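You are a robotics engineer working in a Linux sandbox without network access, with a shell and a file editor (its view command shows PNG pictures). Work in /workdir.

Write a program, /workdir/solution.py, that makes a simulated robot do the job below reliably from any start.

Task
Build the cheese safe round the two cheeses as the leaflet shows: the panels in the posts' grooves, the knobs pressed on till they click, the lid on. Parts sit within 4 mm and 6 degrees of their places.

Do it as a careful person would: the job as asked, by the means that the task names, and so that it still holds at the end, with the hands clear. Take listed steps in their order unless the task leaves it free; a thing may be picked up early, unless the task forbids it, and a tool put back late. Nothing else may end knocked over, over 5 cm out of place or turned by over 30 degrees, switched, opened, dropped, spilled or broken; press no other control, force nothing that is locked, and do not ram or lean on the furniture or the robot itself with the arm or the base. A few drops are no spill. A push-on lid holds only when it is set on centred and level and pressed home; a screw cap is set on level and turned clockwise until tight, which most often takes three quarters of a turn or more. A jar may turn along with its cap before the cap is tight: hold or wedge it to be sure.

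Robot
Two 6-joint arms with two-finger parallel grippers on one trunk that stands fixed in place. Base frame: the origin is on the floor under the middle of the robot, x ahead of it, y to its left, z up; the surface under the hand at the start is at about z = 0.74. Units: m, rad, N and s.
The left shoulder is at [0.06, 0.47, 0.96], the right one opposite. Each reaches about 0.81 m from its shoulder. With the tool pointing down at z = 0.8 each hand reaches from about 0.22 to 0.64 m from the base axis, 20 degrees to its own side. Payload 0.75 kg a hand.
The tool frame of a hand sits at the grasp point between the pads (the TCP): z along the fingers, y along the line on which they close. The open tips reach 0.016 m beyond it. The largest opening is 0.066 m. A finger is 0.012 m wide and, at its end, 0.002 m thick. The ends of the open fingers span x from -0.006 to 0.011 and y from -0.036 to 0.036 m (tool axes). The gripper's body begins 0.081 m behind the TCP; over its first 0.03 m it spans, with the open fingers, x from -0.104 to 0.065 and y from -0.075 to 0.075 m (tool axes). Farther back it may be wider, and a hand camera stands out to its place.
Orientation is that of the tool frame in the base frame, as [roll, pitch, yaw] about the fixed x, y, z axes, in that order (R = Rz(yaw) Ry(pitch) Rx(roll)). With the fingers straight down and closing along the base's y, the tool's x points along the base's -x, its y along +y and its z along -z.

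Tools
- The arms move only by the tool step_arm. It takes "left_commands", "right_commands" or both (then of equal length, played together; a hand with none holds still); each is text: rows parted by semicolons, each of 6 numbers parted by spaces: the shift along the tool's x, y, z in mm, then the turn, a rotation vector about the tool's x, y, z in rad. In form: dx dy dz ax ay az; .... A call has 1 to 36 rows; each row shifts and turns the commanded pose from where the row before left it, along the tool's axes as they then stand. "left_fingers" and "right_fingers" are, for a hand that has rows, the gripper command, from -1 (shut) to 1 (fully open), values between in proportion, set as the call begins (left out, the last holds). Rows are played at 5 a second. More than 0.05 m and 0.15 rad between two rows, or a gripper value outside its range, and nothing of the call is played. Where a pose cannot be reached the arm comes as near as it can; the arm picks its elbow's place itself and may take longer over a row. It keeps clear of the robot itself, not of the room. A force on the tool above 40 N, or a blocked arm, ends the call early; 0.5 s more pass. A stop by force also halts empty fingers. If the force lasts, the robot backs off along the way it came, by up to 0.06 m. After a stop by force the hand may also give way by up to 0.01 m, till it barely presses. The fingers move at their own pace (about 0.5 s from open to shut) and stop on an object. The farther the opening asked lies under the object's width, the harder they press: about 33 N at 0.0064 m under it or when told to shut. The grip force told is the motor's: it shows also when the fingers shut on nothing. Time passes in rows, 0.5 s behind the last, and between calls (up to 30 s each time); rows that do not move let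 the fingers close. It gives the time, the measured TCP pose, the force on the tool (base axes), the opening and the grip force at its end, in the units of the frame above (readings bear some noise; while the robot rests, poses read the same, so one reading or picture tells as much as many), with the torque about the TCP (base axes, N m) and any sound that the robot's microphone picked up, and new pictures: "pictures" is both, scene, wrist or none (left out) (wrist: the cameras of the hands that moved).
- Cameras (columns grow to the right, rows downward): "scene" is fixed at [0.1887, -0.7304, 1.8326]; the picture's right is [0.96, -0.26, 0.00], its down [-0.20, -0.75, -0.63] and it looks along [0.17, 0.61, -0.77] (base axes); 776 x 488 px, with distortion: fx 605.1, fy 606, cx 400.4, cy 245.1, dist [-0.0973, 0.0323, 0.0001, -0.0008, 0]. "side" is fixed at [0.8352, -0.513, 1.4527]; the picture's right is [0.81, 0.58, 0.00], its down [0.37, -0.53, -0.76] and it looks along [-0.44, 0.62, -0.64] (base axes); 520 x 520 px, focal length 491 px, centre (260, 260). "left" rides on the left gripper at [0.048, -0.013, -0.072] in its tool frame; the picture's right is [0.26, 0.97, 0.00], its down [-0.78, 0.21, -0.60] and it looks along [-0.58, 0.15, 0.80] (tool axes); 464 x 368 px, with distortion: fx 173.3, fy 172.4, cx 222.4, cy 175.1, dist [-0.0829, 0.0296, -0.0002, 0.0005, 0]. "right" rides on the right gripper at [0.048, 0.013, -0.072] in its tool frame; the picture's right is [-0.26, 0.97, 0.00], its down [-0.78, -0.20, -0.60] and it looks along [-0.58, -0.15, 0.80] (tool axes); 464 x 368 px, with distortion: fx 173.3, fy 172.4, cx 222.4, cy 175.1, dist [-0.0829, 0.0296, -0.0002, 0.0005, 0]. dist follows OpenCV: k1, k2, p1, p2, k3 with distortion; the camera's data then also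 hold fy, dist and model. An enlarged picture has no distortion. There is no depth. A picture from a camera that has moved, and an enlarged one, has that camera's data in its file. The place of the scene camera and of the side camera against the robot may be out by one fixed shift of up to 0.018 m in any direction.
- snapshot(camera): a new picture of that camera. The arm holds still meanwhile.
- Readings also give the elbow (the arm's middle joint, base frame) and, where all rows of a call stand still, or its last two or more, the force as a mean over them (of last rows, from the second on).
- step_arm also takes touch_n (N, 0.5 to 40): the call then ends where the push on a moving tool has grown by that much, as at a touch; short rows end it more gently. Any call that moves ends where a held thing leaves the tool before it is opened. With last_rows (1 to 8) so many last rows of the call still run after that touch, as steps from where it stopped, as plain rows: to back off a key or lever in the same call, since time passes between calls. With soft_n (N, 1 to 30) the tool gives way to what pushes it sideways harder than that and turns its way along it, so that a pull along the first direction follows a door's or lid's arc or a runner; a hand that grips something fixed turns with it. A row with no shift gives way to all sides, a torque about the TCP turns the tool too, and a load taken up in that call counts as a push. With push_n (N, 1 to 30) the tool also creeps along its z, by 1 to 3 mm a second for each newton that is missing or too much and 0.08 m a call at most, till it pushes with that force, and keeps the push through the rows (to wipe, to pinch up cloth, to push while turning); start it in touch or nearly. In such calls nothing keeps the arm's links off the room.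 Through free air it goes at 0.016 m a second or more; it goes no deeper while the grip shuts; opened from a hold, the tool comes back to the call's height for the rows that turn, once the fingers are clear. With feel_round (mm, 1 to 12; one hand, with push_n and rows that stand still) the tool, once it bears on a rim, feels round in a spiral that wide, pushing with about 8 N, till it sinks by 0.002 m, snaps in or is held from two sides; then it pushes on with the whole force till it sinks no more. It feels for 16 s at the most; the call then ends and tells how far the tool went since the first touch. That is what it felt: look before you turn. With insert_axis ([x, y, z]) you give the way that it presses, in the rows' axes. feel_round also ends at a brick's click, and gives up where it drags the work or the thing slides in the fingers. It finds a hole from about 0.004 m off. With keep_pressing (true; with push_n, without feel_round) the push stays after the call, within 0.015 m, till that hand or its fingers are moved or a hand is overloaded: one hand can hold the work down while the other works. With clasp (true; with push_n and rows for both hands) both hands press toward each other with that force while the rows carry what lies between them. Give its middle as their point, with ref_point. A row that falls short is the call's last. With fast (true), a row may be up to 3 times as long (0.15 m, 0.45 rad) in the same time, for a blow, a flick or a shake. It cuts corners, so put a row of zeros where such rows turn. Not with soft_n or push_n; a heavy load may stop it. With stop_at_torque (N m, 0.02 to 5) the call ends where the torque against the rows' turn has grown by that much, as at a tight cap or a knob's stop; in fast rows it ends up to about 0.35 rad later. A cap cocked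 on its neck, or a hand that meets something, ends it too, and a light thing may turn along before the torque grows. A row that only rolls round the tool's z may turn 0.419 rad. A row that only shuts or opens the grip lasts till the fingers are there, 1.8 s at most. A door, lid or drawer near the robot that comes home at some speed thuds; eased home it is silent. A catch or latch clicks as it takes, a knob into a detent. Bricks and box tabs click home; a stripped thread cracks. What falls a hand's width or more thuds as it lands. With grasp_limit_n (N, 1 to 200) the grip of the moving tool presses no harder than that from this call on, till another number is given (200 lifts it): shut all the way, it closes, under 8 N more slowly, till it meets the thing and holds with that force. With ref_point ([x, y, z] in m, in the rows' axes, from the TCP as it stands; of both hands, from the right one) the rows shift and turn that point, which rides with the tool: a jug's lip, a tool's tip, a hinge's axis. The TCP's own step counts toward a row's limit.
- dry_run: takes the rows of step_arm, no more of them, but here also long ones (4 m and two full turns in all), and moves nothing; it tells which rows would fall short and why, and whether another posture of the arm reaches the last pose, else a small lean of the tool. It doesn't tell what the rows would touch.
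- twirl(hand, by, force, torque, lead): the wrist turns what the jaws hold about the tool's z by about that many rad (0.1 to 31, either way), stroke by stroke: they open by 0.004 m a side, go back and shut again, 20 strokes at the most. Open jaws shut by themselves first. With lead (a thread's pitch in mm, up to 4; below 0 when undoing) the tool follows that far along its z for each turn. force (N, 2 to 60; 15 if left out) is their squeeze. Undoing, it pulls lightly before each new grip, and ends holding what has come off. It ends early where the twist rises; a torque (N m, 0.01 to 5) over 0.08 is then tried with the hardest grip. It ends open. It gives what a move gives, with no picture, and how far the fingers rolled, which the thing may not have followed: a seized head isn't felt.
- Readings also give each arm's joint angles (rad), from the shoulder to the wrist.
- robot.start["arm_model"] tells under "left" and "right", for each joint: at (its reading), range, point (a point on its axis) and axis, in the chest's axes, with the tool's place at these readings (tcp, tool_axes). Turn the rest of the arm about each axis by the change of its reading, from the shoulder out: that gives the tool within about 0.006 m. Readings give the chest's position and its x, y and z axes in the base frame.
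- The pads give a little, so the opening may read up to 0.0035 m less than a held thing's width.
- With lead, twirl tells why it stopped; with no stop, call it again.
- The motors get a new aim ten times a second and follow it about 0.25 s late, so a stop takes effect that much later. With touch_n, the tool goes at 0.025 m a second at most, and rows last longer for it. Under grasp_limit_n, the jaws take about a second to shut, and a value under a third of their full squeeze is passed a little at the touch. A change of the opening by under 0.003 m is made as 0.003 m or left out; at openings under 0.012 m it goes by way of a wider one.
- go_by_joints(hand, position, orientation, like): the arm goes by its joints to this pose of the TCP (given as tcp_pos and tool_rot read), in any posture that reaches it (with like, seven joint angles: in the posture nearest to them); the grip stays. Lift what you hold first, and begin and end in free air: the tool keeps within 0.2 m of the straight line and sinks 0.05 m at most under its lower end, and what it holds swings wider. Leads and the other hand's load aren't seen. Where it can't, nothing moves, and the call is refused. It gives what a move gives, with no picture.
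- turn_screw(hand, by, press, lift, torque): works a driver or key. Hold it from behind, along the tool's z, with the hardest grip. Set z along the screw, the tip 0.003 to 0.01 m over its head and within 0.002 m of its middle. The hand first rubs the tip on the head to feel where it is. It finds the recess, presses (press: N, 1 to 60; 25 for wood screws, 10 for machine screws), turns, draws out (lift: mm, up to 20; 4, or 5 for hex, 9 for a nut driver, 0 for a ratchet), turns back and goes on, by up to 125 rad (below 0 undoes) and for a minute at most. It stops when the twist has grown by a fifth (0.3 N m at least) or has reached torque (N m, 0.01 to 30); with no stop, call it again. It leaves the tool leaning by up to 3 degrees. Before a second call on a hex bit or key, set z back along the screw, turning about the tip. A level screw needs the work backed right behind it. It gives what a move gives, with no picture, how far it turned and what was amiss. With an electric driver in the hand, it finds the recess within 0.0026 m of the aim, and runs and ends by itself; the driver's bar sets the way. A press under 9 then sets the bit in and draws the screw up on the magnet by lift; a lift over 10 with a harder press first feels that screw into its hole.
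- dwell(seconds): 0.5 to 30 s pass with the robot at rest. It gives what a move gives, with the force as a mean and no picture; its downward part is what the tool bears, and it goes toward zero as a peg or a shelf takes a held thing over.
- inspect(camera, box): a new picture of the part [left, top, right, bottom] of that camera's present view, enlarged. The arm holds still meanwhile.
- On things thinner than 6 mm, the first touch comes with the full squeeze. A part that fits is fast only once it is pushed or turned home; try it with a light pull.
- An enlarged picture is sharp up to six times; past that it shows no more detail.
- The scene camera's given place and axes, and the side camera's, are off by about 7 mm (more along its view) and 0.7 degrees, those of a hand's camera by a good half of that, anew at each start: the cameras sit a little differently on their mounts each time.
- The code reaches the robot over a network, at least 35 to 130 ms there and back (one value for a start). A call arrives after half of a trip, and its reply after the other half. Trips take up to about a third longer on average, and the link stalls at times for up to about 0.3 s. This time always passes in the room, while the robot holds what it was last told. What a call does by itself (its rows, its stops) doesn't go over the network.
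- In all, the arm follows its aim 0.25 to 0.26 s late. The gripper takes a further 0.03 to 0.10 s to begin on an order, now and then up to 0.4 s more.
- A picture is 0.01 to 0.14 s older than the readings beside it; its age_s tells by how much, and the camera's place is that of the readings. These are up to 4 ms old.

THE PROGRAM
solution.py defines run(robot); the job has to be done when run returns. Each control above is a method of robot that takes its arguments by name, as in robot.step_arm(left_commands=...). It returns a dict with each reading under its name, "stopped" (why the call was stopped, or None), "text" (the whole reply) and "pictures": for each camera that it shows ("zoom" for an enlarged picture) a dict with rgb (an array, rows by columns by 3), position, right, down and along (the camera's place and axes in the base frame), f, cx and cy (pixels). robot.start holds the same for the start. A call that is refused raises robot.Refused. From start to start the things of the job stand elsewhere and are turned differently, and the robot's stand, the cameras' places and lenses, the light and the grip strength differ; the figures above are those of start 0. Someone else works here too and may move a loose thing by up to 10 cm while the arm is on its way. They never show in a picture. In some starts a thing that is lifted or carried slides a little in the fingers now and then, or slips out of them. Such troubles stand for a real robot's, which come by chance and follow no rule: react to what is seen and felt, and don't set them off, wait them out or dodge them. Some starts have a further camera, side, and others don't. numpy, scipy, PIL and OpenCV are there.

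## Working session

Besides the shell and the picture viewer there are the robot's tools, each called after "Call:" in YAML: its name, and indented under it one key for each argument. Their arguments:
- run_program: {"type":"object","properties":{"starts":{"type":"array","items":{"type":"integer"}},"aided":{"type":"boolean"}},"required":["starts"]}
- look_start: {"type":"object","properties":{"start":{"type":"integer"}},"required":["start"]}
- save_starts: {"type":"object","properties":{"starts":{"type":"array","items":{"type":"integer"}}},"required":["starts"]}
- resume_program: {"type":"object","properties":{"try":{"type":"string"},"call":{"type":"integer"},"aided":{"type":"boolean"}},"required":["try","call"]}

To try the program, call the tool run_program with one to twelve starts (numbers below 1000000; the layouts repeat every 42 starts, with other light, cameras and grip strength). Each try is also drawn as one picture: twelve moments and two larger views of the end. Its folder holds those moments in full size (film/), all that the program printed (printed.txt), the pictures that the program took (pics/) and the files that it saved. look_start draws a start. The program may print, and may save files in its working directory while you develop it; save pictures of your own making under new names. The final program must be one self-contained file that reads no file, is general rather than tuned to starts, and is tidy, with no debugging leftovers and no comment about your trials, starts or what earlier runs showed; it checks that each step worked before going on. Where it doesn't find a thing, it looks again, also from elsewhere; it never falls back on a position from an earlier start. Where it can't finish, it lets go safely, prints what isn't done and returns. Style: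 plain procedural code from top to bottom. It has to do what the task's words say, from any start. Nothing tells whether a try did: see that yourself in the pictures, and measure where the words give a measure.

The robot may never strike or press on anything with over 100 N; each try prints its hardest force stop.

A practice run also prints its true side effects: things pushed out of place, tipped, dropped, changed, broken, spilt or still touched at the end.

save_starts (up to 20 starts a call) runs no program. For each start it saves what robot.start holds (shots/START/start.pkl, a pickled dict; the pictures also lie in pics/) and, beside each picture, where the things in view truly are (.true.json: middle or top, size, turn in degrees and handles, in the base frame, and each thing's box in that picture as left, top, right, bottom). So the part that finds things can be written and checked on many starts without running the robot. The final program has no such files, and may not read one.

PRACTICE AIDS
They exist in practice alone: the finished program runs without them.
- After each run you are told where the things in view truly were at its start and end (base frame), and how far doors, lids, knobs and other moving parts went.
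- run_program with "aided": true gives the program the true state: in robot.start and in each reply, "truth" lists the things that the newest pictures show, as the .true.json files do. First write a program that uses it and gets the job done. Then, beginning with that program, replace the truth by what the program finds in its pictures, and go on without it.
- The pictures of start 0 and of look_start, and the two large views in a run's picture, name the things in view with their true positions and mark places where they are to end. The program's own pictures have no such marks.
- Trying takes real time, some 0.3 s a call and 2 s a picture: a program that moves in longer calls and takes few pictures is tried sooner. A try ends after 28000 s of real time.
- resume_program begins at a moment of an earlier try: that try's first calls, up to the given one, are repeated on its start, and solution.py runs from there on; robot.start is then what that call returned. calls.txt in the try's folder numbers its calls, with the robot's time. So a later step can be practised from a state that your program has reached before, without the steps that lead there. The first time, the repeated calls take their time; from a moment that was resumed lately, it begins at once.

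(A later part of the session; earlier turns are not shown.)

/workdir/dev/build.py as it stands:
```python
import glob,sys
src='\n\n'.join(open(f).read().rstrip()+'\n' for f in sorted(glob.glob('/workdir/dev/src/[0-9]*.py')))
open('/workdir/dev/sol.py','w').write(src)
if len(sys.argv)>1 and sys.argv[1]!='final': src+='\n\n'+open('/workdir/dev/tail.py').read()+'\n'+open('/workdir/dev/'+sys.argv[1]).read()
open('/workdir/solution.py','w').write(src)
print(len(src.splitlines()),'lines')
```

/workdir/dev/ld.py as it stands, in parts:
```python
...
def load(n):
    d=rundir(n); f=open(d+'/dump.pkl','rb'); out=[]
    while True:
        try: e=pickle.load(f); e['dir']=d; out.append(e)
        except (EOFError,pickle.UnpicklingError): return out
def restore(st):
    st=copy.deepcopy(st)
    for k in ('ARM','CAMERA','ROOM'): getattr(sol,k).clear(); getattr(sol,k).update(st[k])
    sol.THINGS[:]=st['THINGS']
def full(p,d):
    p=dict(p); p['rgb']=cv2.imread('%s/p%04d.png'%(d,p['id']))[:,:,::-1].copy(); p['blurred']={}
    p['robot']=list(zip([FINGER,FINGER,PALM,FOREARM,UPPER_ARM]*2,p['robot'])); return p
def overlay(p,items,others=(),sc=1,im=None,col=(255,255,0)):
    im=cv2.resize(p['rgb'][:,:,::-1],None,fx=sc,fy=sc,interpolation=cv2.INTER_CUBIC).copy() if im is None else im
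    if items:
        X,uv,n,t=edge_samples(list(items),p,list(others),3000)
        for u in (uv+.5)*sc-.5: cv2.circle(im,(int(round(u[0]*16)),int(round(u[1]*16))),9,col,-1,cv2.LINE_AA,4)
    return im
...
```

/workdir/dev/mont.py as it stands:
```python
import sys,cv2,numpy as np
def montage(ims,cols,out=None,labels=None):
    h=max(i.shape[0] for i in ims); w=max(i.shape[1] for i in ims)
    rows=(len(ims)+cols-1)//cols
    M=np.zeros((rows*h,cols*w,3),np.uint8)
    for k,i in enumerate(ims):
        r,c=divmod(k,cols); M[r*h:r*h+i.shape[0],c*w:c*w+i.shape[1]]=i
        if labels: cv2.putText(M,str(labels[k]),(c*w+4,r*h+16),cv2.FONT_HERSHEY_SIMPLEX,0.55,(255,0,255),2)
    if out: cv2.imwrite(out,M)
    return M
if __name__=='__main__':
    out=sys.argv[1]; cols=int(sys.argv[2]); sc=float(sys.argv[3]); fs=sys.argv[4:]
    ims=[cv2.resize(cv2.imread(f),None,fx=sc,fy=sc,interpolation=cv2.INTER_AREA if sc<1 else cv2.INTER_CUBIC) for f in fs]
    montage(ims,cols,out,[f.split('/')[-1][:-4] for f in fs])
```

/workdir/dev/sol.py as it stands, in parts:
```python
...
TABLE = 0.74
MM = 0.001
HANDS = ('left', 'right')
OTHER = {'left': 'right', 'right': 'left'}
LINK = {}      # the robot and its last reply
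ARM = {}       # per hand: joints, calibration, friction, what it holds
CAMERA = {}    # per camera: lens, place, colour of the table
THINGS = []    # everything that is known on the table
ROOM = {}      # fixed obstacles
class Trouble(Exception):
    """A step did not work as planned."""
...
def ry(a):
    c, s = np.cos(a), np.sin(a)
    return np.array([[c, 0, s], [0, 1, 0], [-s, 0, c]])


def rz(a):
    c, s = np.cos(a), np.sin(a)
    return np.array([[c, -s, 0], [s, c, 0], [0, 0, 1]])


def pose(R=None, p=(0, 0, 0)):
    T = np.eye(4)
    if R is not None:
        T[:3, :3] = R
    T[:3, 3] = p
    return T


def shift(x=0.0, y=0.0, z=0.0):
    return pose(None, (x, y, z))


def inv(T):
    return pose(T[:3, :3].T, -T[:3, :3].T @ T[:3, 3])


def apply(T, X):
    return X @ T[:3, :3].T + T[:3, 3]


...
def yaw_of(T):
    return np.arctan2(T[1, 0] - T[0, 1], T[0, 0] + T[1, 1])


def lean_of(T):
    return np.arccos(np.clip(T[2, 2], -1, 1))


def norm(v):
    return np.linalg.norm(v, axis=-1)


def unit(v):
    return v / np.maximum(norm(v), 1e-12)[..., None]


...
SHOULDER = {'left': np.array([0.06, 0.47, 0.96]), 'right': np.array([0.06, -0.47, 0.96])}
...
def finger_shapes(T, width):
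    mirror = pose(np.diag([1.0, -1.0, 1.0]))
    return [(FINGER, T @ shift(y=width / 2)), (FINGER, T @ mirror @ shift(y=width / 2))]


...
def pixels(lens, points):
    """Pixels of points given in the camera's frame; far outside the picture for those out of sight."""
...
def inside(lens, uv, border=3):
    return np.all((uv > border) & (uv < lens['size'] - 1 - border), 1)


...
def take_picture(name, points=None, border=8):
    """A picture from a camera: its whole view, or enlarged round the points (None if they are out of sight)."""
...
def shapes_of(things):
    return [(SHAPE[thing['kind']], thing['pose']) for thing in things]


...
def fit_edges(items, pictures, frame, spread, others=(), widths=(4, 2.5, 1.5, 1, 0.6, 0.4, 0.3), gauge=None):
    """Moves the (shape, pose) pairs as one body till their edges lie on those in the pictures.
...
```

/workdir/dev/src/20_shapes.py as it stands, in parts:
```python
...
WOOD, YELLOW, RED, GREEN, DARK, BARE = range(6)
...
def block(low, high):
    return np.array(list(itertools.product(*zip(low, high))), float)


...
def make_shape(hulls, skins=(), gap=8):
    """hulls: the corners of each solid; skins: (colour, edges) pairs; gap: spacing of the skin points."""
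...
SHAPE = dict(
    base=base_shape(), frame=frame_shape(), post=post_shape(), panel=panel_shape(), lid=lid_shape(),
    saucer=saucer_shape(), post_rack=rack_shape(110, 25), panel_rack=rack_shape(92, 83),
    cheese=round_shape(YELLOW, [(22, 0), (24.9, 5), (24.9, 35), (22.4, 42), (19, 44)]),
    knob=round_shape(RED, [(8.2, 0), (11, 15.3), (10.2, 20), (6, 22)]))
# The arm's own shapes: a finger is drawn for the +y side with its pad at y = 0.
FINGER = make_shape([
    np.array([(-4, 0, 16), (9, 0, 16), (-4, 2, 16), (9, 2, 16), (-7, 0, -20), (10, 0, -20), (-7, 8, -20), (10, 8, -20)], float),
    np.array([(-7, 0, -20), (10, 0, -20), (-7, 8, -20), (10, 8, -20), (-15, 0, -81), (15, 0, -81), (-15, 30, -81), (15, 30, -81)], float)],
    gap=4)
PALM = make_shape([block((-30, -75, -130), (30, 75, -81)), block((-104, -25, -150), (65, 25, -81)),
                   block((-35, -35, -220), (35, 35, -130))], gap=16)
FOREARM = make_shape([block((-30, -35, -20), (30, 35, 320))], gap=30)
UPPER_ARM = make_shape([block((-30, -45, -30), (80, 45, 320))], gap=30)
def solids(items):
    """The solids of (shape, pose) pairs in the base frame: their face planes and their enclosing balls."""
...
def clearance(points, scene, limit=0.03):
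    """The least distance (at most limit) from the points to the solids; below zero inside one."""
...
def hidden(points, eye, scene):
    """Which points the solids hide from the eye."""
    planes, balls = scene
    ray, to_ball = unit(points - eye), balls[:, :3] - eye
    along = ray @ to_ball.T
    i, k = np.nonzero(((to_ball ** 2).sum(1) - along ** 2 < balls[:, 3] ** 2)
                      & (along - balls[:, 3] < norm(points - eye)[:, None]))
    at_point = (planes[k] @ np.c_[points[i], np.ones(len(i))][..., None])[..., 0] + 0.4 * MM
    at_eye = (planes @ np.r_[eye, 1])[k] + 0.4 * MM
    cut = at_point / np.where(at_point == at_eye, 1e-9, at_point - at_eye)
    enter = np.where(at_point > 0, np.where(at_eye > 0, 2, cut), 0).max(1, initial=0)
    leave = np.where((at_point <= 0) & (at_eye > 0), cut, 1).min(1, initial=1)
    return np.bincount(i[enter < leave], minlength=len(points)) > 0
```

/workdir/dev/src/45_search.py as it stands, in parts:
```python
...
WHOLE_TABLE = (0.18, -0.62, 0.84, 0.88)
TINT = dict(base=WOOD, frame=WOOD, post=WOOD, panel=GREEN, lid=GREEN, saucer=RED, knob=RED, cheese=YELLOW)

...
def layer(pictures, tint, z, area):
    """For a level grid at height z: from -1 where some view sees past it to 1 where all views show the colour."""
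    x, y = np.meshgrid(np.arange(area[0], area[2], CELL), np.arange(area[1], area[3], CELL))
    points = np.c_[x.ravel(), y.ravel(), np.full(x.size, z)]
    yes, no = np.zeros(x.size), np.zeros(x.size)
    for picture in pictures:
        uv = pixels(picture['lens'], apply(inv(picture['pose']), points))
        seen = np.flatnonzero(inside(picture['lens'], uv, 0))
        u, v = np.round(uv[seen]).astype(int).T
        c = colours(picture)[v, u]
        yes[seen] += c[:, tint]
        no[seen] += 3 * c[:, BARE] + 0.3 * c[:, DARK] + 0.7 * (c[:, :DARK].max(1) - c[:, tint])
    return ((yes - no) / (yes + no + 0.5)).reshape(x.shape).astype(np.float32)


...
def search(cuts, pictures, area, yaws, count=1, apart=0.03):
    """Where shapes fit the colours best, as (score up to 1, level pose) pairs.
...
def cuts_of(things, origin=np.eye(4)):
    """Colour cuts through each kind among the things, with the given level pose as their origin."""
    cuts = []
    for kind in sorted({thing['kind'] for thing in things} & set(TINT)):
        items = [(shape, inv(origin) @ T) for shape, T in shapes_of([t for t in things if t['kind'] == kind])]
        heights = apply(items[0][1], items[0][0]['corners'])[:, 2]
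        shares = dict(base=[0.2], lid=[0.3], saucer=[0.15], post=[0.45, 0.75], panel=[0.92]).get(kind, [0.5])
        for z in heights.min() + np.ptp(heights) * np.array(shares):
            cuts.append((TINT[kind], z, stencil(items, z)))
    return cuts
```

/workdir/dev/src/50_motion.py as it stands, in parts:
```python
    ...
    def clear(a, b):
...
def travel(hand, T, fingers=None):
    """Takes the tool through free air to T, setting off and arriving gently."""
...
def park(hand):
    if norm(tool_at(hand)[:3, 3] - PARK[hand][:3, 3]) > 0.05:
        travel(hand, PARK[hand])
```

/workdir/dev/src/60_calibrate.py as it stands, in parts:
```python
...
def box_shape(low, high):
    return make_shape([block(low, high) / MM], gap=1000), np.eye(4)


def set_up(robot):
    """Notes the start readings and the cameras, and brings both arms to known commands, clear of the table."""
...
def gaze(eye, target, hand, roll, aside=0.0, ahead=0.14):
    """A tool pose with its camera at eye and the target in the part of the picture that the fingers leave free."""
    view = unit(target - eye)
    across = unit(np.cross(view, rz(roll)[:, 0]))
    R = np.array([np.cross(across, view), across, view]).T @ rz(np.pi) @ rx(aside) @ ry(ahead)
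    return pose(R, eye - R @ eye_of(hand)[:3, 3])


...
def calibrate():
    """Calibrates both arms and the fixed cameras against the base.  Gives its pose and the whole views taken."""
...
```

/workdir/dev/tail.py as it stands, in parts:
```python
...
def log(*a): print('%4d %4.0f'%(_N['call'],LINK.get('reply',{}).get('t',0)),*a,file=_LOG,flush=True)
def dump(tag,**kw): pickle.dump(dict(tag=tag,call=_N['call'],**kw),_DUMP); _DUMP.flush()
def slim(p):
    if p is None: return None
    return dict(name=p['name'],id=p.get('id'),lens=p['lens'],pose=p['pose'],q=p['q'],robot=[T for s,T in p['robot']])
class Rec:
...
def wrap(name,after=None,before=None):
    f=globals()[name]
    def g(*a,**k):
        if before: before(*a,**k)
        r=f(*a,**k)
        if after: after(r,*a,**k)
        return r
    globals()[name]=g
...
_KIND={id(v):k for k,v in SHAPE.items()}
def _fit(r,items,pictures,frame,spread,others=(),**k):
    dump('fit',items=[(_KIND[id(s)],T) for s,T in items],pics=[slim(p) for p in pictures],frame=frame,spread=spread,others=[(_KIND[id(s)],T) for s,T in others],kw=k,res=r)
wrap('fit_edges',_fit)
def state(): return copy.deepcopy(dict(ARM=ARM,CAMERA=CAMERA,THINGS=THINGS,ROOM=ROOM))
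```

View /workdir/dev/m1.png

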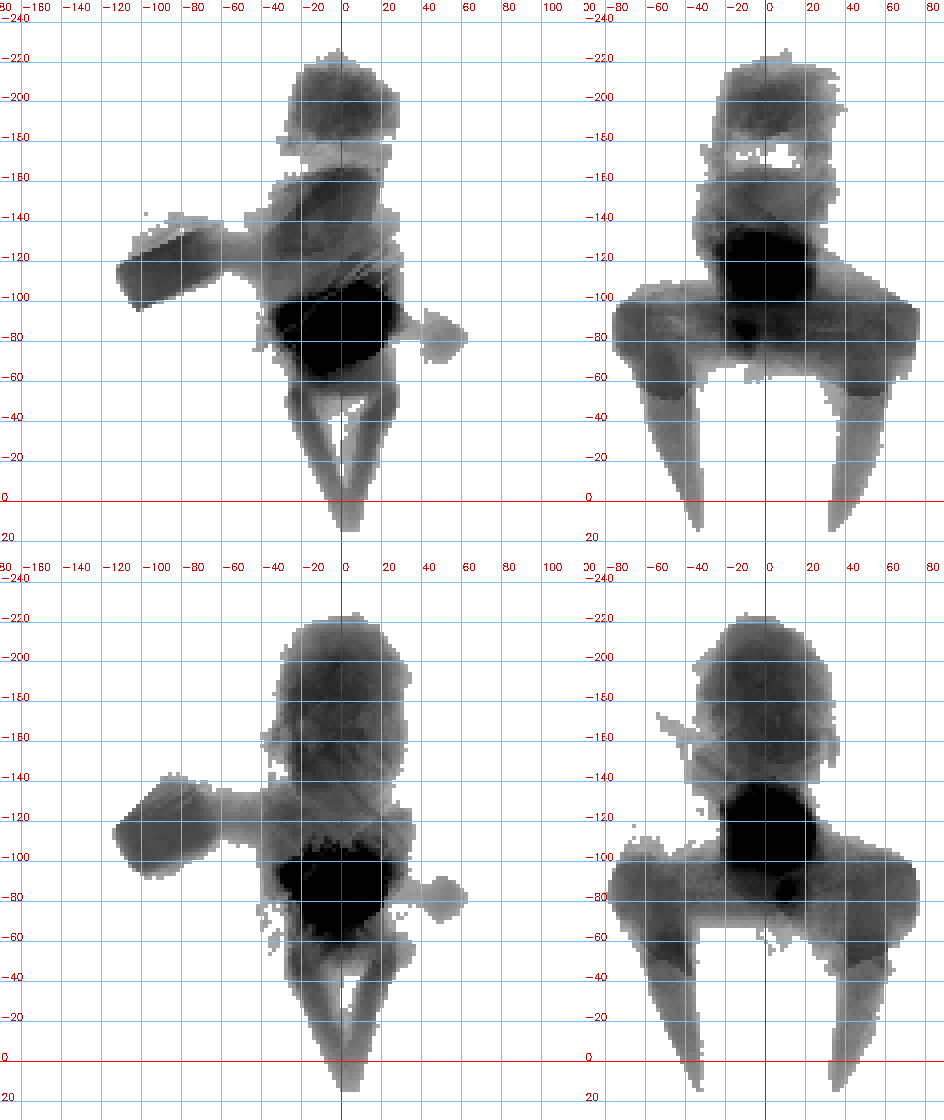

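```bash
cd /workdir/dev && python - <<'E'
import re
s=open('src/20_shapes.py').read()
a=s.index("FINGER = make_shape(["); b=s.index("FOREARM = ")
s=s[:a]+'''FINGER = make_shape([
    np.r_[block((-3, 0, 16), (8, 2.5, 16)), block((-6, 0, 0), (11, 10, 0)), block((-26, 2, -50), (28, 29, -50))],
    np.r_[block((-26, 2, -50), (28, 29, -50)), block((-26, 2, -100), (28, 43, -70))]], gap=5)
PALM = make_shape([block((-40, -62, -110), (32, 62, -70)), block((-45, -35, -225), (32, 35, -110)),
                   block((-113, -24, -143), (-45, 24, -94)), block((32, -27, -95), (64, 27, -66))], gap=16)
'''+s[b:]
s=s.replace('''    ray, to_ball = unit(points - eye), balls[:, :3] - eye
''','''    outside = (planes @ np.r_[eye, 1]).max(1) > 0
    planes, balls = planes[outside], balls[outside]
    ray, to_ball = unit(points - eye), balls[:, :3] - eye
''')
open('src/20_shapes.py','w').write(s)
E
python build.py && cat > t15.py <<'E'
from ld import *
ims=[]
for s in ('0','6'):
    D=load('009_start'+s)
    for e in [e for e in D if e['tag']=='own'][(0 if s=='0' else 3):][:3]:
        p=full(e['pic'],e['dir']); im=np.clip(p['rgb'][:,:,::-1]**.7*5.3,0,255).astype(np.uint8).copy()
        u,v=np.meshgrid(np.arange(0,p['lens']['size'][0],1),np.arange(0,p['lens']['size'][1],1))
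        K=np.array([[p['lens']['f'][0],0,p['lens']['centre'][0]],[0,p['lens']['f'][1],p['lens']['centre'][1]],[0,0,1]])
        xy=cv2.undistortPoints(np.c_[u.ravel(),v.ravel()].astype(float)[:,None],K,p['lens']['dist'])[:,0]
        X=apply(p['pose'],np.c_[xy,np.ones(len(xy))]*.3); sc=solids(finger_shapes(e['tool'],e['width'])+[(PALM,e['tool'])])
        m=np.concatenate([hidden(x,p['pose'][:3,3],sc) for x in np.array_split(X,10)]).reshape(u.shape).astype(np.uint8)
        im[cv2.morphologyEx(m,cv2.MORPH_GRADIENT,np.ones((2,2)))>0]=(0,255,0); ims.append(im)
montage(ims,3,'m1.png')
E
python t15.py
```

```text
985 lines
```

View /workdir/dev/m1.png

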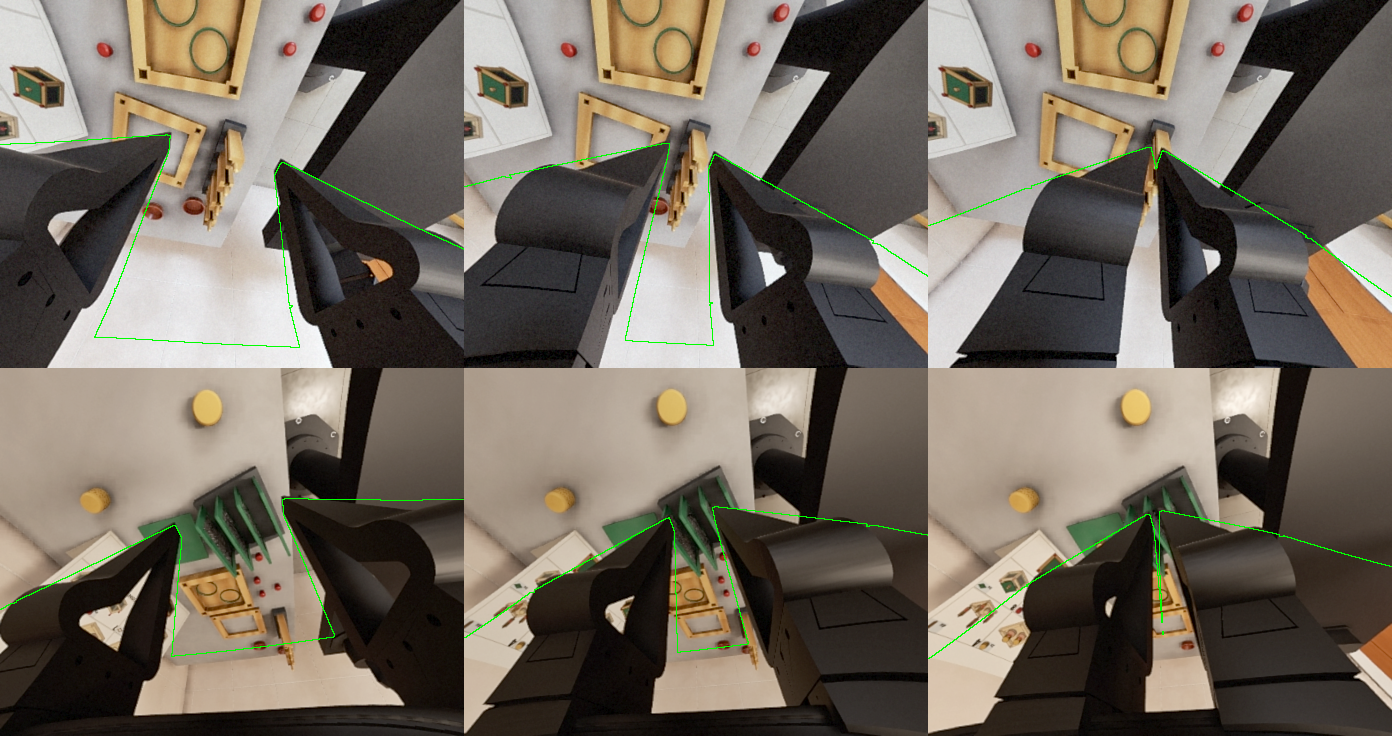

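```bash
cd /workdir/dev && sed -i 's/block((-26, 2, -50), (28, 29, -50))/block((-26, 4, -50), (28, 29, -50))/g; s/block((-26, 2, -100), (28, 43, -70))/block((-26, 4, -100), (28, 43, -70))/' src/20_shapes.py && python - <<'E'
s=open('/workdir/dev/src/45_search.py').read()
s=s.replace("TINT = dict(base=WOOD, frame=WOOD, post=WOOD, panel=GREEN, lid=GREEN, saucer=RED, knob=RED, cheese=YELLOW)",
"TINT = dict(base=WOOD, frame=WOOD, post=WOOD, panel=GREEN, lid=GREEN, saucer=RED, knob=RED, cheese=YELLOW,\n            post_rack=DARK, panel_rack=DARK)")
s=s.replace("no[seen] += 3 * c[:, BARE] + 0.3 * c[:, DARK] + 0.7 * (c[:, :DARK].max(1) - c[:, tint])",
"no[seen] += 3 * c[:, BARE] + 0.6 * (c[:, :BARE].max(1) - c[:, tint])")
s=s.replace("sorted({thing['kind'] for thing in things} & set(TINT))","sorted({thing['kind'] for thing in things})")
s=s.replace("panel=[0.92]).get(kind, [0.5])","panel=[0.92, 0.97]).get(kind, [0.5])")
open('/workdir/dev/src/45_search.py','w').write(s)
E
cat > src/65_things.py <<'E'
# ---------------------------------------------------------------- keeping track of the things
# A thing has a kind, a pose and the thing that it sits in ('on'; None on the table or in a hand).

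ROUND = ('saucer', 'cheese', 'knob')
LOOKOUTS = {'left': ((0.34, 0.62), (0.5, 0.5), (0.42, 0.3), (0.32, 0.12)),
            'right': ((0.34, -0.4), (0.5, -0.34), (0.42, -0.14))}


def new_thing(kind, T=shift(z=TABLE), on=None):
    return dict(kind=kind, pose=T, on=on)


def root_thing(thing):
    return root_thing(thing['on']) if thing['on'] else thing


def group_of(thing):
    """The thing and all that sits in it."""
    return [thing] + [t for child in THINGS if child['on'] is thing for t in group_of(child)]


def all_but(things):
    return [t for t in THINGS if not any(t is s for s in things)]


def corners_of(things):
    return np.concatenate([apply(T, shape['corners']) for shape, T in shapes_of(things)])


def move_things(things, motion):
    for thing in things:
        thing['pose'] = motion @ thing['pose']


def level_pose(thing):
    return pose(rz(yaw_of(thing['pose'])), thing['pose'][:3, 3] * (1, 1, 0))


def fit_standing(things, pictures, slack, gauge=None, lean=0.004, widths=(4, 2.5, 1.5, 1, 0.6, 0.4, 0.3)):
    """Fits things, as one body, that may have slid by slack on their support."""
    turn = 1e-4 if things[0]['kind'] in ROUND and lean_of(things[0]['pose']) < 0.5 else 0.08
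    return fit_edges(shapes_of(things), pictures, shift(*things[0]['pose'][:3, 3]), [slack, slack, 0.7 * MM, lean, lean, turn],
                     shapes_of(all_but(things)), widths, gauge)


def convincing(fit):
    return fit['count'] >= 20 and fit['match'] > 0.5 and fit['colour'] > 0.55


def best_views(views, point, count):
    """The views that show the point largest, well inside the picture and not behind the robot."""
    def size(view):
        seen = apply(inv(view['pose']), point[None])
        if not inside(view['lens'], pixels(view['lens'], seen), 15)[0] or hidden(point[None], view['pose'][:3, 3], solids(view['robot']))[0]:
            return 0
        return view['lens']['f'][0] / norm(seen[0])
    return sorted(views, key=size)[-count:]


def find_group(things, views, area, known):
    """Searches the area for things that form one body, in a place that none of the known things takes up.

    Moves them there and gives the colour score, or 0 if they are not found.
    """
    origin, kind = level_pose(things[0]), things[0]['kind']
    upright = lean_of(things[0]['pose']) < 0.5 or lean_of(things[0]['pose']) > 2.6
    period = 1 if kind in ROUND and upright else 90 if kind in ('frame', 'lid') else 360
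    yaws = yaw_of(origin) + np.radians(np.arange(0, period, 4))
    taken, before = solids(shapes_of(known)), [t['pose'] for t in things]
    for score, place in search(cuts_of(things, origin), views, area, yaws, 8, 0.02):
        move_things(things, place @ inv(origin))
        if score > 0.4 and clearance(apply(things[0]['pose'], SHAPE[kind]['points']), taken) > -4 * MM:
            fit = fit_standing(things, best_views(views, things[0]['pose'][:3, 3], 5), 4 * MM, widths=(4, 2.5, 1.5, 1))
            if fit['match'] > 0.4 and fit['colour'] > 0.4:
                move_things(things, fit['motion'])
                return score
        for thing, T in zip(things, before):
            thing['pose'] = T
    return 0


def look_round(jitter=0.0):
    """Whole views of the table from both hands' lookouts and from the fixed cameras."""
    views = []
    for hand in HANDS:
        park(OTHER[hand])
        for x, y in LOOKOUTS[hand]:
            target = np.array([x + 0.05 + jitter, y - jitter, TABLE])
            eye = target + unit((SHOULDER[hand] - target) * (1, 1, 0)) * (0.1 + jitter) + (0, 0, 0.4)
            travel(hand, gaze(eye, target, hand, 0.0, ahead=0.1))
            views.append(take_picture(hand))
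    park('right')
    return views + [take_picture(name) for name in CAMERA if name not in HANDS]


def survey(base, views):
    """Finds all the parts."""
    THINGS.append(new_thing('base', base))
    post_rack, panel_rack = new_thing('post_rack'), new_thing('panel_rack')
    wanted = [[new_thing('frame')], [new_thing('lid')],
              [panel_rack] + [new_thing('panel', shift(y=y * MM, z=TABLE + 5 * MM), panel_rack) for y in (-63, -21, 21, 63)],
              [post_rack] + [new_thing('post', shift(x=x * MM, z=TABLE + 22 * MM), post_rack) for x in (-84, -28, 28, 84)]]
    wanted += [[new_thing(kind)] for kind in ['saucer'] * 2 + ['cheese'] * 2 + ['knob'] * 4]
    views = views[::4]
    for jitter in (0.0, 0.05, -0.04):
        views = views + look_round(jitter)
        for things in list(wanted):
            if find_group(things, views, WHOLE_TABLE, THINGS):
                THINGS.extend(things)
                wanted = [other for other in wanted if other is not things]
        if not wanted:
            break
    else:
        raise Trouble('not found: ' + ', '.join(things[-1]['kind'] for things in wanted))
    ground = corners_of(THINGS)[:, :2]
    LINK['ground'] = ConvexHull(ground).equations
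    near = ground[np.abs(ground[:, 1] - base[1, 3]) < 0.12, 0].max()
    lean = pose(ry(0.3), (max(near + 0.025, 0.66), base[1, 3], TABLE))
    ROOM['leaflet'] = box_shape((0, -0.25, -0.05), (0.3, 0.4, 0.4))[0], lean
    del ROOM['unknown']
E
cat > x_surv.py <<'E'
def _fg(r,things,*a): log('find',things[0]['kind'],'%.2f'%r,things[0]['pose'][:3,3]*1000,'%.1f'%np.degrees(yaw_of(things[0]['pose'])))
wrap('find_group',_fg)
wrap('solve_calibration',lambda r,h,s,*a:log('cal',h,len(s),'misfit %.1f'%r[1]) if len(s)>9 else 0)
wrap('base_sighting',lambda r,n,*a:r is None and log('no sight',n))
wrap('look_round',lambda r,*a:dump('round',views=[slim(v) for v in r],state=state()))
def run(robot):
    set_up(Rec(robot)); base,views=calibrate()
    dump('views',views=[slim(v) for v in views],state=state(),base=base)
    survey(base,views); dump('survey',state=state(),ground=LINK['ground']); pickle.dump((state(),LINK['ground']),open('state.pkl','wb'))
    print('cpu',time.process_time(),'wall',time.time()-_N['t0'],list(CAMERA))
E
python build.py x_surv.py
```

```text
1158 lines
```

Call:
run_program:
  starts: [1,3,5,8]
  aided: true

```text
start 1: the program crashed; ended at 239 s after 124 calls; force stops 0; side effects: none; picture: runs/010_start1/film.png
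truly, at the start (base frame, m): cheese safe base middle [0.553, 0.205, 0.754], turned -84.0 degrees; grooved corner post middle [0.329, 0.484, 0.823], turned -90.0 degrees; grooved corner post middle [0.328, 0.428, 0.823], turned 180.0 degrees; grooved corner post middle [0.328, 0.372, 0.823], turned 180.0 degrees; grooved corner post middle [0.327, 0.317, 0.823], turned 0.0 degrees; gauze panel middle [0.308, -0.023, 0.802], turned -89.0 degrees; gauze panel middle [0.35, -0.022, 0.802], turned -89.0 degrees; gauze panel middle [0.392, -0.021, 0.802], turned -89.0 degrees; gauze panel middle [0.434, -0.021, 0.802], turned -89.0 degrees; small clay saucer middle [0.34, 0.611, 0.75], turned 96.0 degrees; small hard cheese middle [0.319, -0.237, 0.762], turned -37.0 degrees; small clay saucer middle [0.496, 0.698, 0.75], turned -162.0 degrees; small hard cheese middle [0.444, -0.197, 0.762], turned -172.0 degrees; top frame middle [0.551, 0.45, 0.746], turned -98.0 degrees; green safe lid middle [0.59, -0.057, 0.758], turned 88.0 degrees; red corner knob middle [0.403, 0.31, 0.751], turned -136.0 degrees
truly, at the end (base frame, m): cheese safe base middle [0.553, 0.205, 0.754], turned -84.0 degrees; grooved corner post middle [0.329, 0.484, 0.823], turned -90.0 degrees; grooved corner post middle [0.328, 0.428, 0.823], turned 180.0 degrees; grooved corner post middle [0.328, 0.372, 0.823], turned 180.0 degrees; grooved corner post middle [0.327, 0.317, 0.823], turned 0.0 degrees; gauze panel middle [0.308, -0.023, 0.802], turned -89.0 degrees; gauze panel middle [0.35, -0.022, 0.802], turned -89.0 degrees; gauze panel middle [0.392, -0.021, 0.802], turned -89.0 degrees; gauze panel middle [0.434, -0.021, 0.802], turned -89.0 degrees; small clay saucer middle [0.34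, 0.611, 0.75], turned 96.0 degrees; small hard cheese middle [0.319, -0.237, 0.762], turned -37.0 degrees; small clay saucer middle [0.496, 0.698, 0.75], turned -162.0 degrees; small hard cheese middle [0.444, -0.197, 0.762], turned -172.0 degrees; top frame middle [0.551, 0.45, 0.746], turned -98.0 degrees; green safe lid middle [0.59, -0.057, 0.758], turned 88.0 degrees; red corner knob middle [0.403, 0.31, 0.751], turned -136.0 degrees
Traceback (most recent call last):
  File "solution.py", line 1157, in run
    survey(base,views); dump('survey',state=state(),ground=LINK['ground']); pickle.dump((state(),LINK['ground']),open('state.pkl','wb'))
    ~~~~~~^^^^^^^^^^^^
  File "solution.py", line 1096, in survey
    if find_group(things, views, WHOLE_TABLE, THINGS):
       ~~~~~~~~~~^^^^^^^^^^^^^^^^^^^^^^^^^^^^^^^^^^^^
  File "solution.py", line 1135, in g
    r=f(*a,**k)
  File "solution.py", line 1061, in find_group
    fit = fit_standing(things, best_views(views, things[0]['pose'][:3, 3], 5), 4 * MM, widths=(4, 2.5, 1.5, 1))
  File "solution.py", line 1030, in fit_standing
    return fit_edges(shapes_of(things), pictures, shift(*things[0]['pose'][:3, 3]), [slack, slack, 0.7 * MM, lean, lean, turn],
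  File "solution.py", line 1136, in g
    if after: after(r,*a,**k)
              ~~~~~^^^^^^^^^^
TypeError: _fit() takes from 5 to 6 positional arguments but 8 were given

start 3: the program crashed; ended at 236 s after 123 calls; force stops 0; side effects: none; picture: runs/010_start3/film.png
truly, at the start (base frame, m): cheese safe base middle [0.499, 0.095, 0.754], turned -9.0 degrees; grooved corner post middle [0.345, 0.419, 0.823], turned -90.0 degrees; grooved corner post middle [0.345, 0.363, 0.823], turned 180.0 degrees; grooved corner post middle [0.345, 0.307, 0.823], turned 180.0 degrees; grooved corner post middle [0.345, 0.251, 0.823], turned 0.0 degrees; gauze panel middle [0.352, -0.129, 0.802], turned -97.0 degrees; gauze panel middle [0.393, -0.134, 0.802], turned -97.0 degrees; gauze panel middle [0.435, -0.14, 0.802], turned -97.0 degrees; gauze panel middle [0.477, -0.145, 0.802], turned -97.0 degrees; small clay saucer middle [0.347, 0.542, 0.75], turned 150.0 degrees; small hard cheese middle [0.376, -0.412, 0.762], turned 113.0 degrees; small clay saucer middle [0.515, 0.543, 0.75], turned -165.0 degrees; small hard cheese middle [0.478, -0.287, 0.762], turned -99.0 degrees; top frame middle [0.541, 0.362, 0.746], turned -88.0 degrees; green safe lid middle [0.623, -0.242, 0.758], turned -111.0 degrees; red corner knob middle [0.282, 0.272, 0.751], turned 15.0 degrees
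truly, at the end (base frame, m): cheese safe base middle [0.499, 0.095, 0.754], turned -9.0 degrees; grooved corner post middle [0.345, 0.419, 0.823], turned -90.0 degrees; grooved corner post middle [0.345, 0.363, 0.823], turned 180.0 degrees; grooved corner post middle [0.345, 0.307, 0.823], turned 180.0 degrees; grooved corner post middle [0.345, 0.251, 0.823], turned 0.0 degrees; gauze panel middle [0.352, -0.129, 0.802], turned -97.0 degrees; gauze panel middle [0.393, -0.134, 0.802], turned -97.0 degrees; gauze panel middle [0.435, -0.14, 0.802], turned -97.0 degrees; gauze panel middle [0.477, -0.145, 0.802], turned -97.0 degrees; small clay saucer middle [0.347, 0.542, 0.75], turned 150.0 degrees; small hard cheese middle [0.376, -0.412, 0.762], turned 113.0 degrees; small clay saucer middle [0.515, 0.543, 0.75], turned -165.0 degrees; small hard cheese middle [0.478, -0.287, 0.762], turned -99.0 degrees; top frame middle [0.541, 0.362, 0.746], turned -88.0 degrees; green safe lid middle [0.623, -0.242, 0.758], turned -111.0 degrees; red corner knob middle [0.282, 0.272, 0.751], turned 15.0 degrees
Traceback (most recent call last):
  File "solution.py", line 1157, in run
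    survey(base,views); dump('survey',state=state(),ground=LINK['ground']); pickle.dump((state(),LINK['ground']),open('state.pkl','wb'))
    ~~~~~~^^^^^^^^^^^^
  File "solution.py", line 1096, in survey
    if find_group(things, views, WHOLE_TABLE, THINGS):
       ~~~~~~~~~~^^^^^^^^^^^^^^^^^^^^^^^^^^^^^^^^^^^^
  File "solution.py", line 1135, in g
    r=f(*a,**k)
  File "solution.py", line 1061, in find_group
    fit = fit_standing(things, best_views(views, things[0]['pose'][:3, 3], 5), 4 * MM, widths=(4, 2.5, 1.5, 1))
  File "solution.py", line 1030, in fit_standing
    return fit_edges(shapes_of(things), pictures, shift(*things[0]['pose'][:3, 3]), [slack, slack, 0.7 * MM, lean, lean, turn],
  File "solution.py", line 1136, in g
    if after: after(r,*a,**k)
              ~~~~~^^^^^^^^^^
TypeError: _fit() takes from 5 to 6 positional arguments but 8 were given

start 5: the program crashed; ended at 244 s after 122 calls; force stops 0; side effects: none; picture: runs/010_start5/film.png
truly, at the start (base frame, m): cheese safe base middle [0.44, 0.05, 0.754], turned -90.0 degrees; grooved corner post middle [0.335, 0.382, 0.823], turned -96.0 degrees; grooved corner post middle [0.329, 0.326, 0.823], turned 174.0 degrees; grooved corner post middle [0.323, 0.271, 0.823], turned 174.0 degrees; grooved corner post middle [0.317, 0.215, 0.823], turned -6.0 degrees; gauze panel middle [0.278, -0.166, 0.802], turned -90.0 degrees; gauze panel middle [0.32, -0.165, 0.802], turned -90.0 degrees; gauze panel middle [0.362, -0.165, 0.802], turned -90.0 degrees; gauze panel middle [0.404, -0.165, 0.802], turned -90.0 degrees; small clay saucer middle [0.293, 0.484, 0.75], turned -83.0 degrees; small hard cheese middle [0.343, -0.451, 0.762], turned -128.0 degrees; small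 clay saucer middle [0.455, 0.507, 0.75], turned 29.0 degrees; small hard cheese middle [0.314, -0.328, 0.762], turned 105.0 degrees; top frame middle [0.537, 0.325, 0.746], turned -87.0 degrees; green safe lid middle [0.578, -0.289, 0.758], turned 169.0 degrees; red corner knob middle [0.627, 0.109, 0.751], turned 167.0 degrees
truly, at the end (base frame, m): cheese safe base middle [0.44, 0.05, 0.754], turned -90.0 degrees; grooved corner post middle [0.335, 0.382, 0.823], turned -96.0 degrees; grooved corner post middle [0.329, 0.326, 0.823], turned 174.0 degrees; grooved corner post middle [0.323, 0.271, 0.823], turned 174.0 degrees; grooved corner post middle [0.317, 0.215, 0.823], turned -6.0 degrees; gauze panel middle [0.278, -0.166, 0.802], turned -90.0 degrees; gauze panel middle [0.32, -0.165, 0.802], turned -90.0 degrees; gauze panel middle [0.362, -0.165, 0.802], turned -90.0 degrees; gauze panel middle [0.404, -0.165, 0.802], turned -90.0 degrees; small clay saucer middle [0.293, 0.484, 0.75], turned -83.0 degrees; small hard cheese middle [0.343, -0.451, 0.762], turned -128.0 degrees; small clay saucer middle [0.455, 0.507, 0.75], turned 29.0 degrees; small hard cheese middle [0.314, -0.328, 0.762], turned 105.0 degrees; top frame middle [0.537, 0.325, 0.746], turned -87.0 degrees; green safe lid middle [0.578, -0.289, 0.758], turned 169.0 degrees; red corner knob middle [0.627, 0.109, 0.751], turned 167.0 degrees
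Traceback (most recent call last):
  File "solution.py", line 1157, in run
    survey(base,views); dump('survey',state=state(),ground=LINK['ground']); pickle.dump((state(),LINK['ground']),open('state.pkl','wb'))
    ~~~~~~^^^^^^^^^^^^
  File "solution.py", line 1096, in survey
    if find_group(things, views, WHOLE_TABLE, THINGS):
       ~~~~~~~~~~^^^^^^^^^^^^^^^^^^^^^^^^^^^^^^^^^^^^
  File "solution.py", line 1135, in g
    r=f(*a,**k)
  File "solution.py", line 1061, in find_group
    fit = fit_standing(things, best_views(views, things[0]['pose'][:3, 3], 5), 4 * MM, widths=(4, 2.5, 1.5, 1))
  File "solution.py", line 1030, in fit_standing
    return fit_edges(shapes_of(things), pictures, shift(*things[0]['pose'][:3, 3]), [slack, slack, 0.7 * MM, lean, lean, turn],
  File "solution.py", line 1136, in g
    if after: after(r,*a,**k)
              ~~~~~^^^^^^^^^^
TypeError: _fit() takes from 5 to 6 positional arguments but 8 were given

start 8: the program crashed; ended at 246 s after 124 calls; force stops 0; side effects: none; picture: runs/010_start8/film.png
truly, at the start (base frame, m): cheese safe base middle [0.49, 0.137, 0.754], turned -91.0 degrees; grooved corner post middle [0.354, 0.489, 0.823], turned -95.0 degrees; grooved corner post middle [0.348, 0.433, 0.823], turned 175.0 degrees; grooved corner post middle [0.343, 0.377, 0.823], turned 175.0 degrees; grooved corner post middle [0.338, 0.322, 0.823], turned -5.0 degrees; gauze panel middle [0.318, -0.103, 0.802], turned -94.0 degrees; gauze panel middle [0.36, -0.105, 0.802], turned -94.0 degrees; gauze panel middle [0.402, -0.108, 0.802], turned -94.0 degrees; gauze panel middle [0.444, -0.111, 0.802], turned -94.0 degrees; small clay saucer middle [0.452, 0.707, 0.75], turned -33.0 degrees;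 small hard cheese middle [0.331, -0.307, 0.762], turned 85.0 degrees; small clay saucer middle [0.638, 0.617, 0.75], turned 112.0 degrees; small hard cheese middle [0.468, -0.335, 0.762], turned -13.0 degrees; top frame middle [0.546, 0.388, 0.746], turned -86.0 degrees; green safe lid middle [0.633, -0.102, 0.758], turned -1.0 degrees; red corner knob middle [0.36, 0.161, 0.751], turned -92.0 degrees
truly, at the end (base frame, m): cheese safe base middle [0.49, 0.137, 0.754], turned -91.0 degrees; grooved corner post middle [0.354, 0.489, 0.823], turned -95.0 degrees; grooved corner post middle [0.348, 0.433, 0.823], turned 175.0 degrees; grooved corner post middle [0.343, 0.377, 0.823], turned 175.0 degrees; grooved corner post middle [0.338, 0.322, 0.823], turned -5.0 degrees; gauze panel middle [0.318, -0.103, 0.802], turned -94.0 degrees; gauze panel middle [0.36, -0.105, 0.802], turned -94.0 degrees; gauze panel middle [0.402, -0.108, 0.802], turned -94.0 degrees; gauze panel middle [0.444, -0.111, 0.802], turned -94.0 degrees; small clay saucer middle [0.452, 0.707, 0.75], turned -33.0 degrees; small hard cheese middle [0.331, -0.307, 0.762], turned 85.0 degrees; small clay saucer middle [0.638, 0.617, 0.75], turned 112.0 degrees; small hard cheese middle [0.468, -0.335, 0.762], turned -13.0 degrees; top frame middle [0.546, 0.388, 0.746], turned -86.0 degrees; green safe lid middle [0.633, -0.102, 0.758], turned -1.0 degrees; red corner knob middle [0.36, 0.161, 0.751], turned -92.0 degrees
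Traceback (most recent call last):
  File "solution.py", line 1157, in run
    survey(base,views); dump('survey',state=state(),ground=LINK['ground']); pickle.dump((state(),LINK['ground']),open('state.pkl','wb'))
    ~~~~~~^^^^^^^^^^^^
  File "solution.py", line 1096, in survey
    if find_group(things, views, WHOLE_TABLE, THINGS):
       ~~~~~~~~~~^^^^^^^^^^^^^^^^^^^^^^^^^^^^^^^^^^^^
  File "solution.py", line 1135, in g
    r=f(*a,**k)
  File "solution.py", line 1061, in find_group
    fit = fit_standing(things, best_views(views, things[0]['pose'][:3, 3], 5), 4 * MM, widths=(4, 2.5, 1.5, 1))
  File "solution.py", line 1030, in fit_standing
    return fit_edges(shapes_of(things), pictures, shift(*things[0]['pose'][:3, 3]), [slack, slack, 0.7 * MM, lean, lean, turn],
  File "solution.py", line 1136, in g
    if after: after(r,*a,**k)
              ~~~~~^^^^^^^^^^
TypeError: _fit() takes from 5 to 6 positional arguments but 8 were given
```

```bash
cd /workdir/dev && sed -i 's/def _fit(r,items,pictures,frame,spread,others=(),\*\*k):/def _fit(r,items,pictures,frame,spread,others=(),widths=None,gauge=None):/; s/kw=k,res=r/widths=widths,gauge=gauge,res=r/' tail.py && cat > t16.py <<'E'
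from ld import *
ims=[]
for s in sys.argv[1:]:
    D=load('010_start'+s); V=[e for e in D if e['tag']=='views'][0]; Rn=[e for e in D if e['tag']=='round'][0]; restore(Rn['state']); sol.THINGS.clear()
    views=[full(v,V['dir']) for v in V['views']]; rv=[full(v,V['dir']) for v in Rn['views']]
    sol.look_round=lambda j=0:rv if j==0 else []
    f0=sol.find_group; fs=sol.fit_standing; last={}
    def fit(*a,**k): r=fs(*a,**k); last.update(r); last['n']=last.get('n',0)+1; return r
    def fg(things,*a):
        last.clear(); r=f0(things,*a); print('%s %.2f/%.2f/%.2f%s'%(things[0]['kind'][:7],r,last.get('match',0),last.get('colour',0),'*'*(last.get('n',0)-1)),end=' '); return r
    sol.find_group=fg; sol.fit_standing=fit; t=time.time()
    try: sol.survey(V['base'],views)
    except Trouble as e: print(e)
    print('%.0fs'%(time.time()-t)); sol.find_group=f0; sol.fit_standing=fs
    pickle.dump((dict(ARM=ARM,CAMERA=CAMERA,THINGS=THINGS,ROOM=ROOM),LINK.get('ground')),open(f'/workdir/dev/states/{s}.pkl','wb'))
    ims+=[overlay(rv[i],shapes_of(THINGS)) for i in (2,3,6)]
montage(ims[:6],3,'m1.png')
E
mkdir -p states; python t16.py 1 3 5 8; grep -h "no sight\|!\|1[12] mis" ../runs/010*/log.txt
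```

```text
frame 0.80/0.90/0.99 lid 0.83/0.86/0.97 panel_r 0.00/0.00/0.00 post_ra 0.00/0.00/0.00 saucer 0.59/0.81/0.86 saucer 0.59/0.81/0.86 cheese 0.69/0.84/0.88 cheese 0.69/0.83/0.88 knob 0.82/0.88/1.00 knob 0.82/0.88/1.00 knob 0.82/0.88/1.00 knob 0.82/0.88/1.00 panel_r 0.00/0.00/0.00 post_ra 0.00/0.00/0.00 panel_r 0.00/0.00/0.00 post_ra 0.00/0.00/0.00 not found: panel, post
21s
frame 0.82/0.89/1.00 lid 0.70/0.87/0.97 panel_r 0.51/0.80/0.83 post_ra 0.00/0.00/0.00 saucer 0.63/0.79/0.84 saucer 0.63/0.79/0.84 cheese 0.62/0.82/0.82 cheese 0.62/0.82/0.82 knob 0.86/0.88/1.00 knob 0.86/0.88/1.00 knob 0.86/0.88/1.00 knob 0.86/0.88/1.00 post_ra 0.00/0.00/0.00 post_ra 0.00/0.00/0.00 not found: post
14s
frame 0.83/0.90/1.00 lid 0.81/0.83/0.96 panel_r 0.48/0.76/0.78 post_ra 0.00/0.00/0.00 saucer 0.63/0.82/0.88 saucer 0.63/0.83/0.88 cheese 0.55/0.77/0.78 cheese 0.55/0.77/0.78 knob 0.85/0.87/1.00 knob 0.85/0.87/1.00 knob 0.85/0.87/1.00 knob 0.85/0.87/1.00 post_ra 0.00/0.00/0.00 post_ra 0.00/0.00/0.00 not found: post
15s
frame 0.83/0.90/0.99 lid 0.80/0.85/0.97 panel_r 0.46/0.77/0.77 post_ra 0.00/0.00/0.00 saucer 0.60/0.82/0.80 saucer 0.60/0.81/0.80 cheese 0.73/0.81/0.88 cheese 0.73/0.81/0.88 knob 0.85/0.87/1.00 knob 0.85/0.87/1.00 knob 0.85/0.87/1.00 knob 0.85/0.87/1.00 post_ra 0.00/0.00/0.00 post_ra 0.00/0.00/0.00 not found: post
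15s
  13   32 no sight left
  55  110 cal left 11 misfit 1.7
  76  151 no sight right
  80  159 no sight right
  49   92 cal left 11 misfit 1.6
  53  100 cal left 12 misfit 1.4
 100  186 cal right 11 misfit 1.4
 106  198 no sight side
  50  105 cal left 11 misfit 4.5
  54  113 cal left 12 misfit 4.1
  71  149 no sight right
  83  170 no sight right
  95  191 no sight right
  99  199 no sight right
  50   97 cal left 11 misfit 2.5
  54  106 cal left 12 misfit 2.5
 101  198 cal right 11 misfit 1.4
```

```bash
cd /workdir/dev && cat > t17.py <<'E'
from ld import *
D=load('010_start1'); V=[e for e in D if e['tag']=='views'][0]; Rn=[e for e in D if e['tag']=='round'][0]; restore(Rn['state'])
views=[full(v,V['dir']) for v in V['views']][::4]+[full(v,V['dir']) for v in Rn['views']]
ims=[]
for t,z in ((WOOD,.815),(WOOD,.862),(GREEN,.851),(GREEN,.857),(DARK,.751),(YELLOW,.762),(RED,.743)):
    L=layer(views,t,z,(0.2,-0.35,0.7,0.75)); ims.append(cv2.cvtColor(((L+1)*127).astype(np.uint8)[::-1],cv2.COLOR_GRAY2BGR))
a=montage(ims,7); b=montage([views[i]['rgb'][:,:,::-1] for i in (8,9,12)],3); W=max(a.shape[1],b.shape[1])
cv2.imwrite('m1.png',np.vstack([np.pad(x,((0,0),(0,W-x.shape[1]),(0,0))) for x in (a,b)]))
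E
python t17.py
```

```text
(no output)
```

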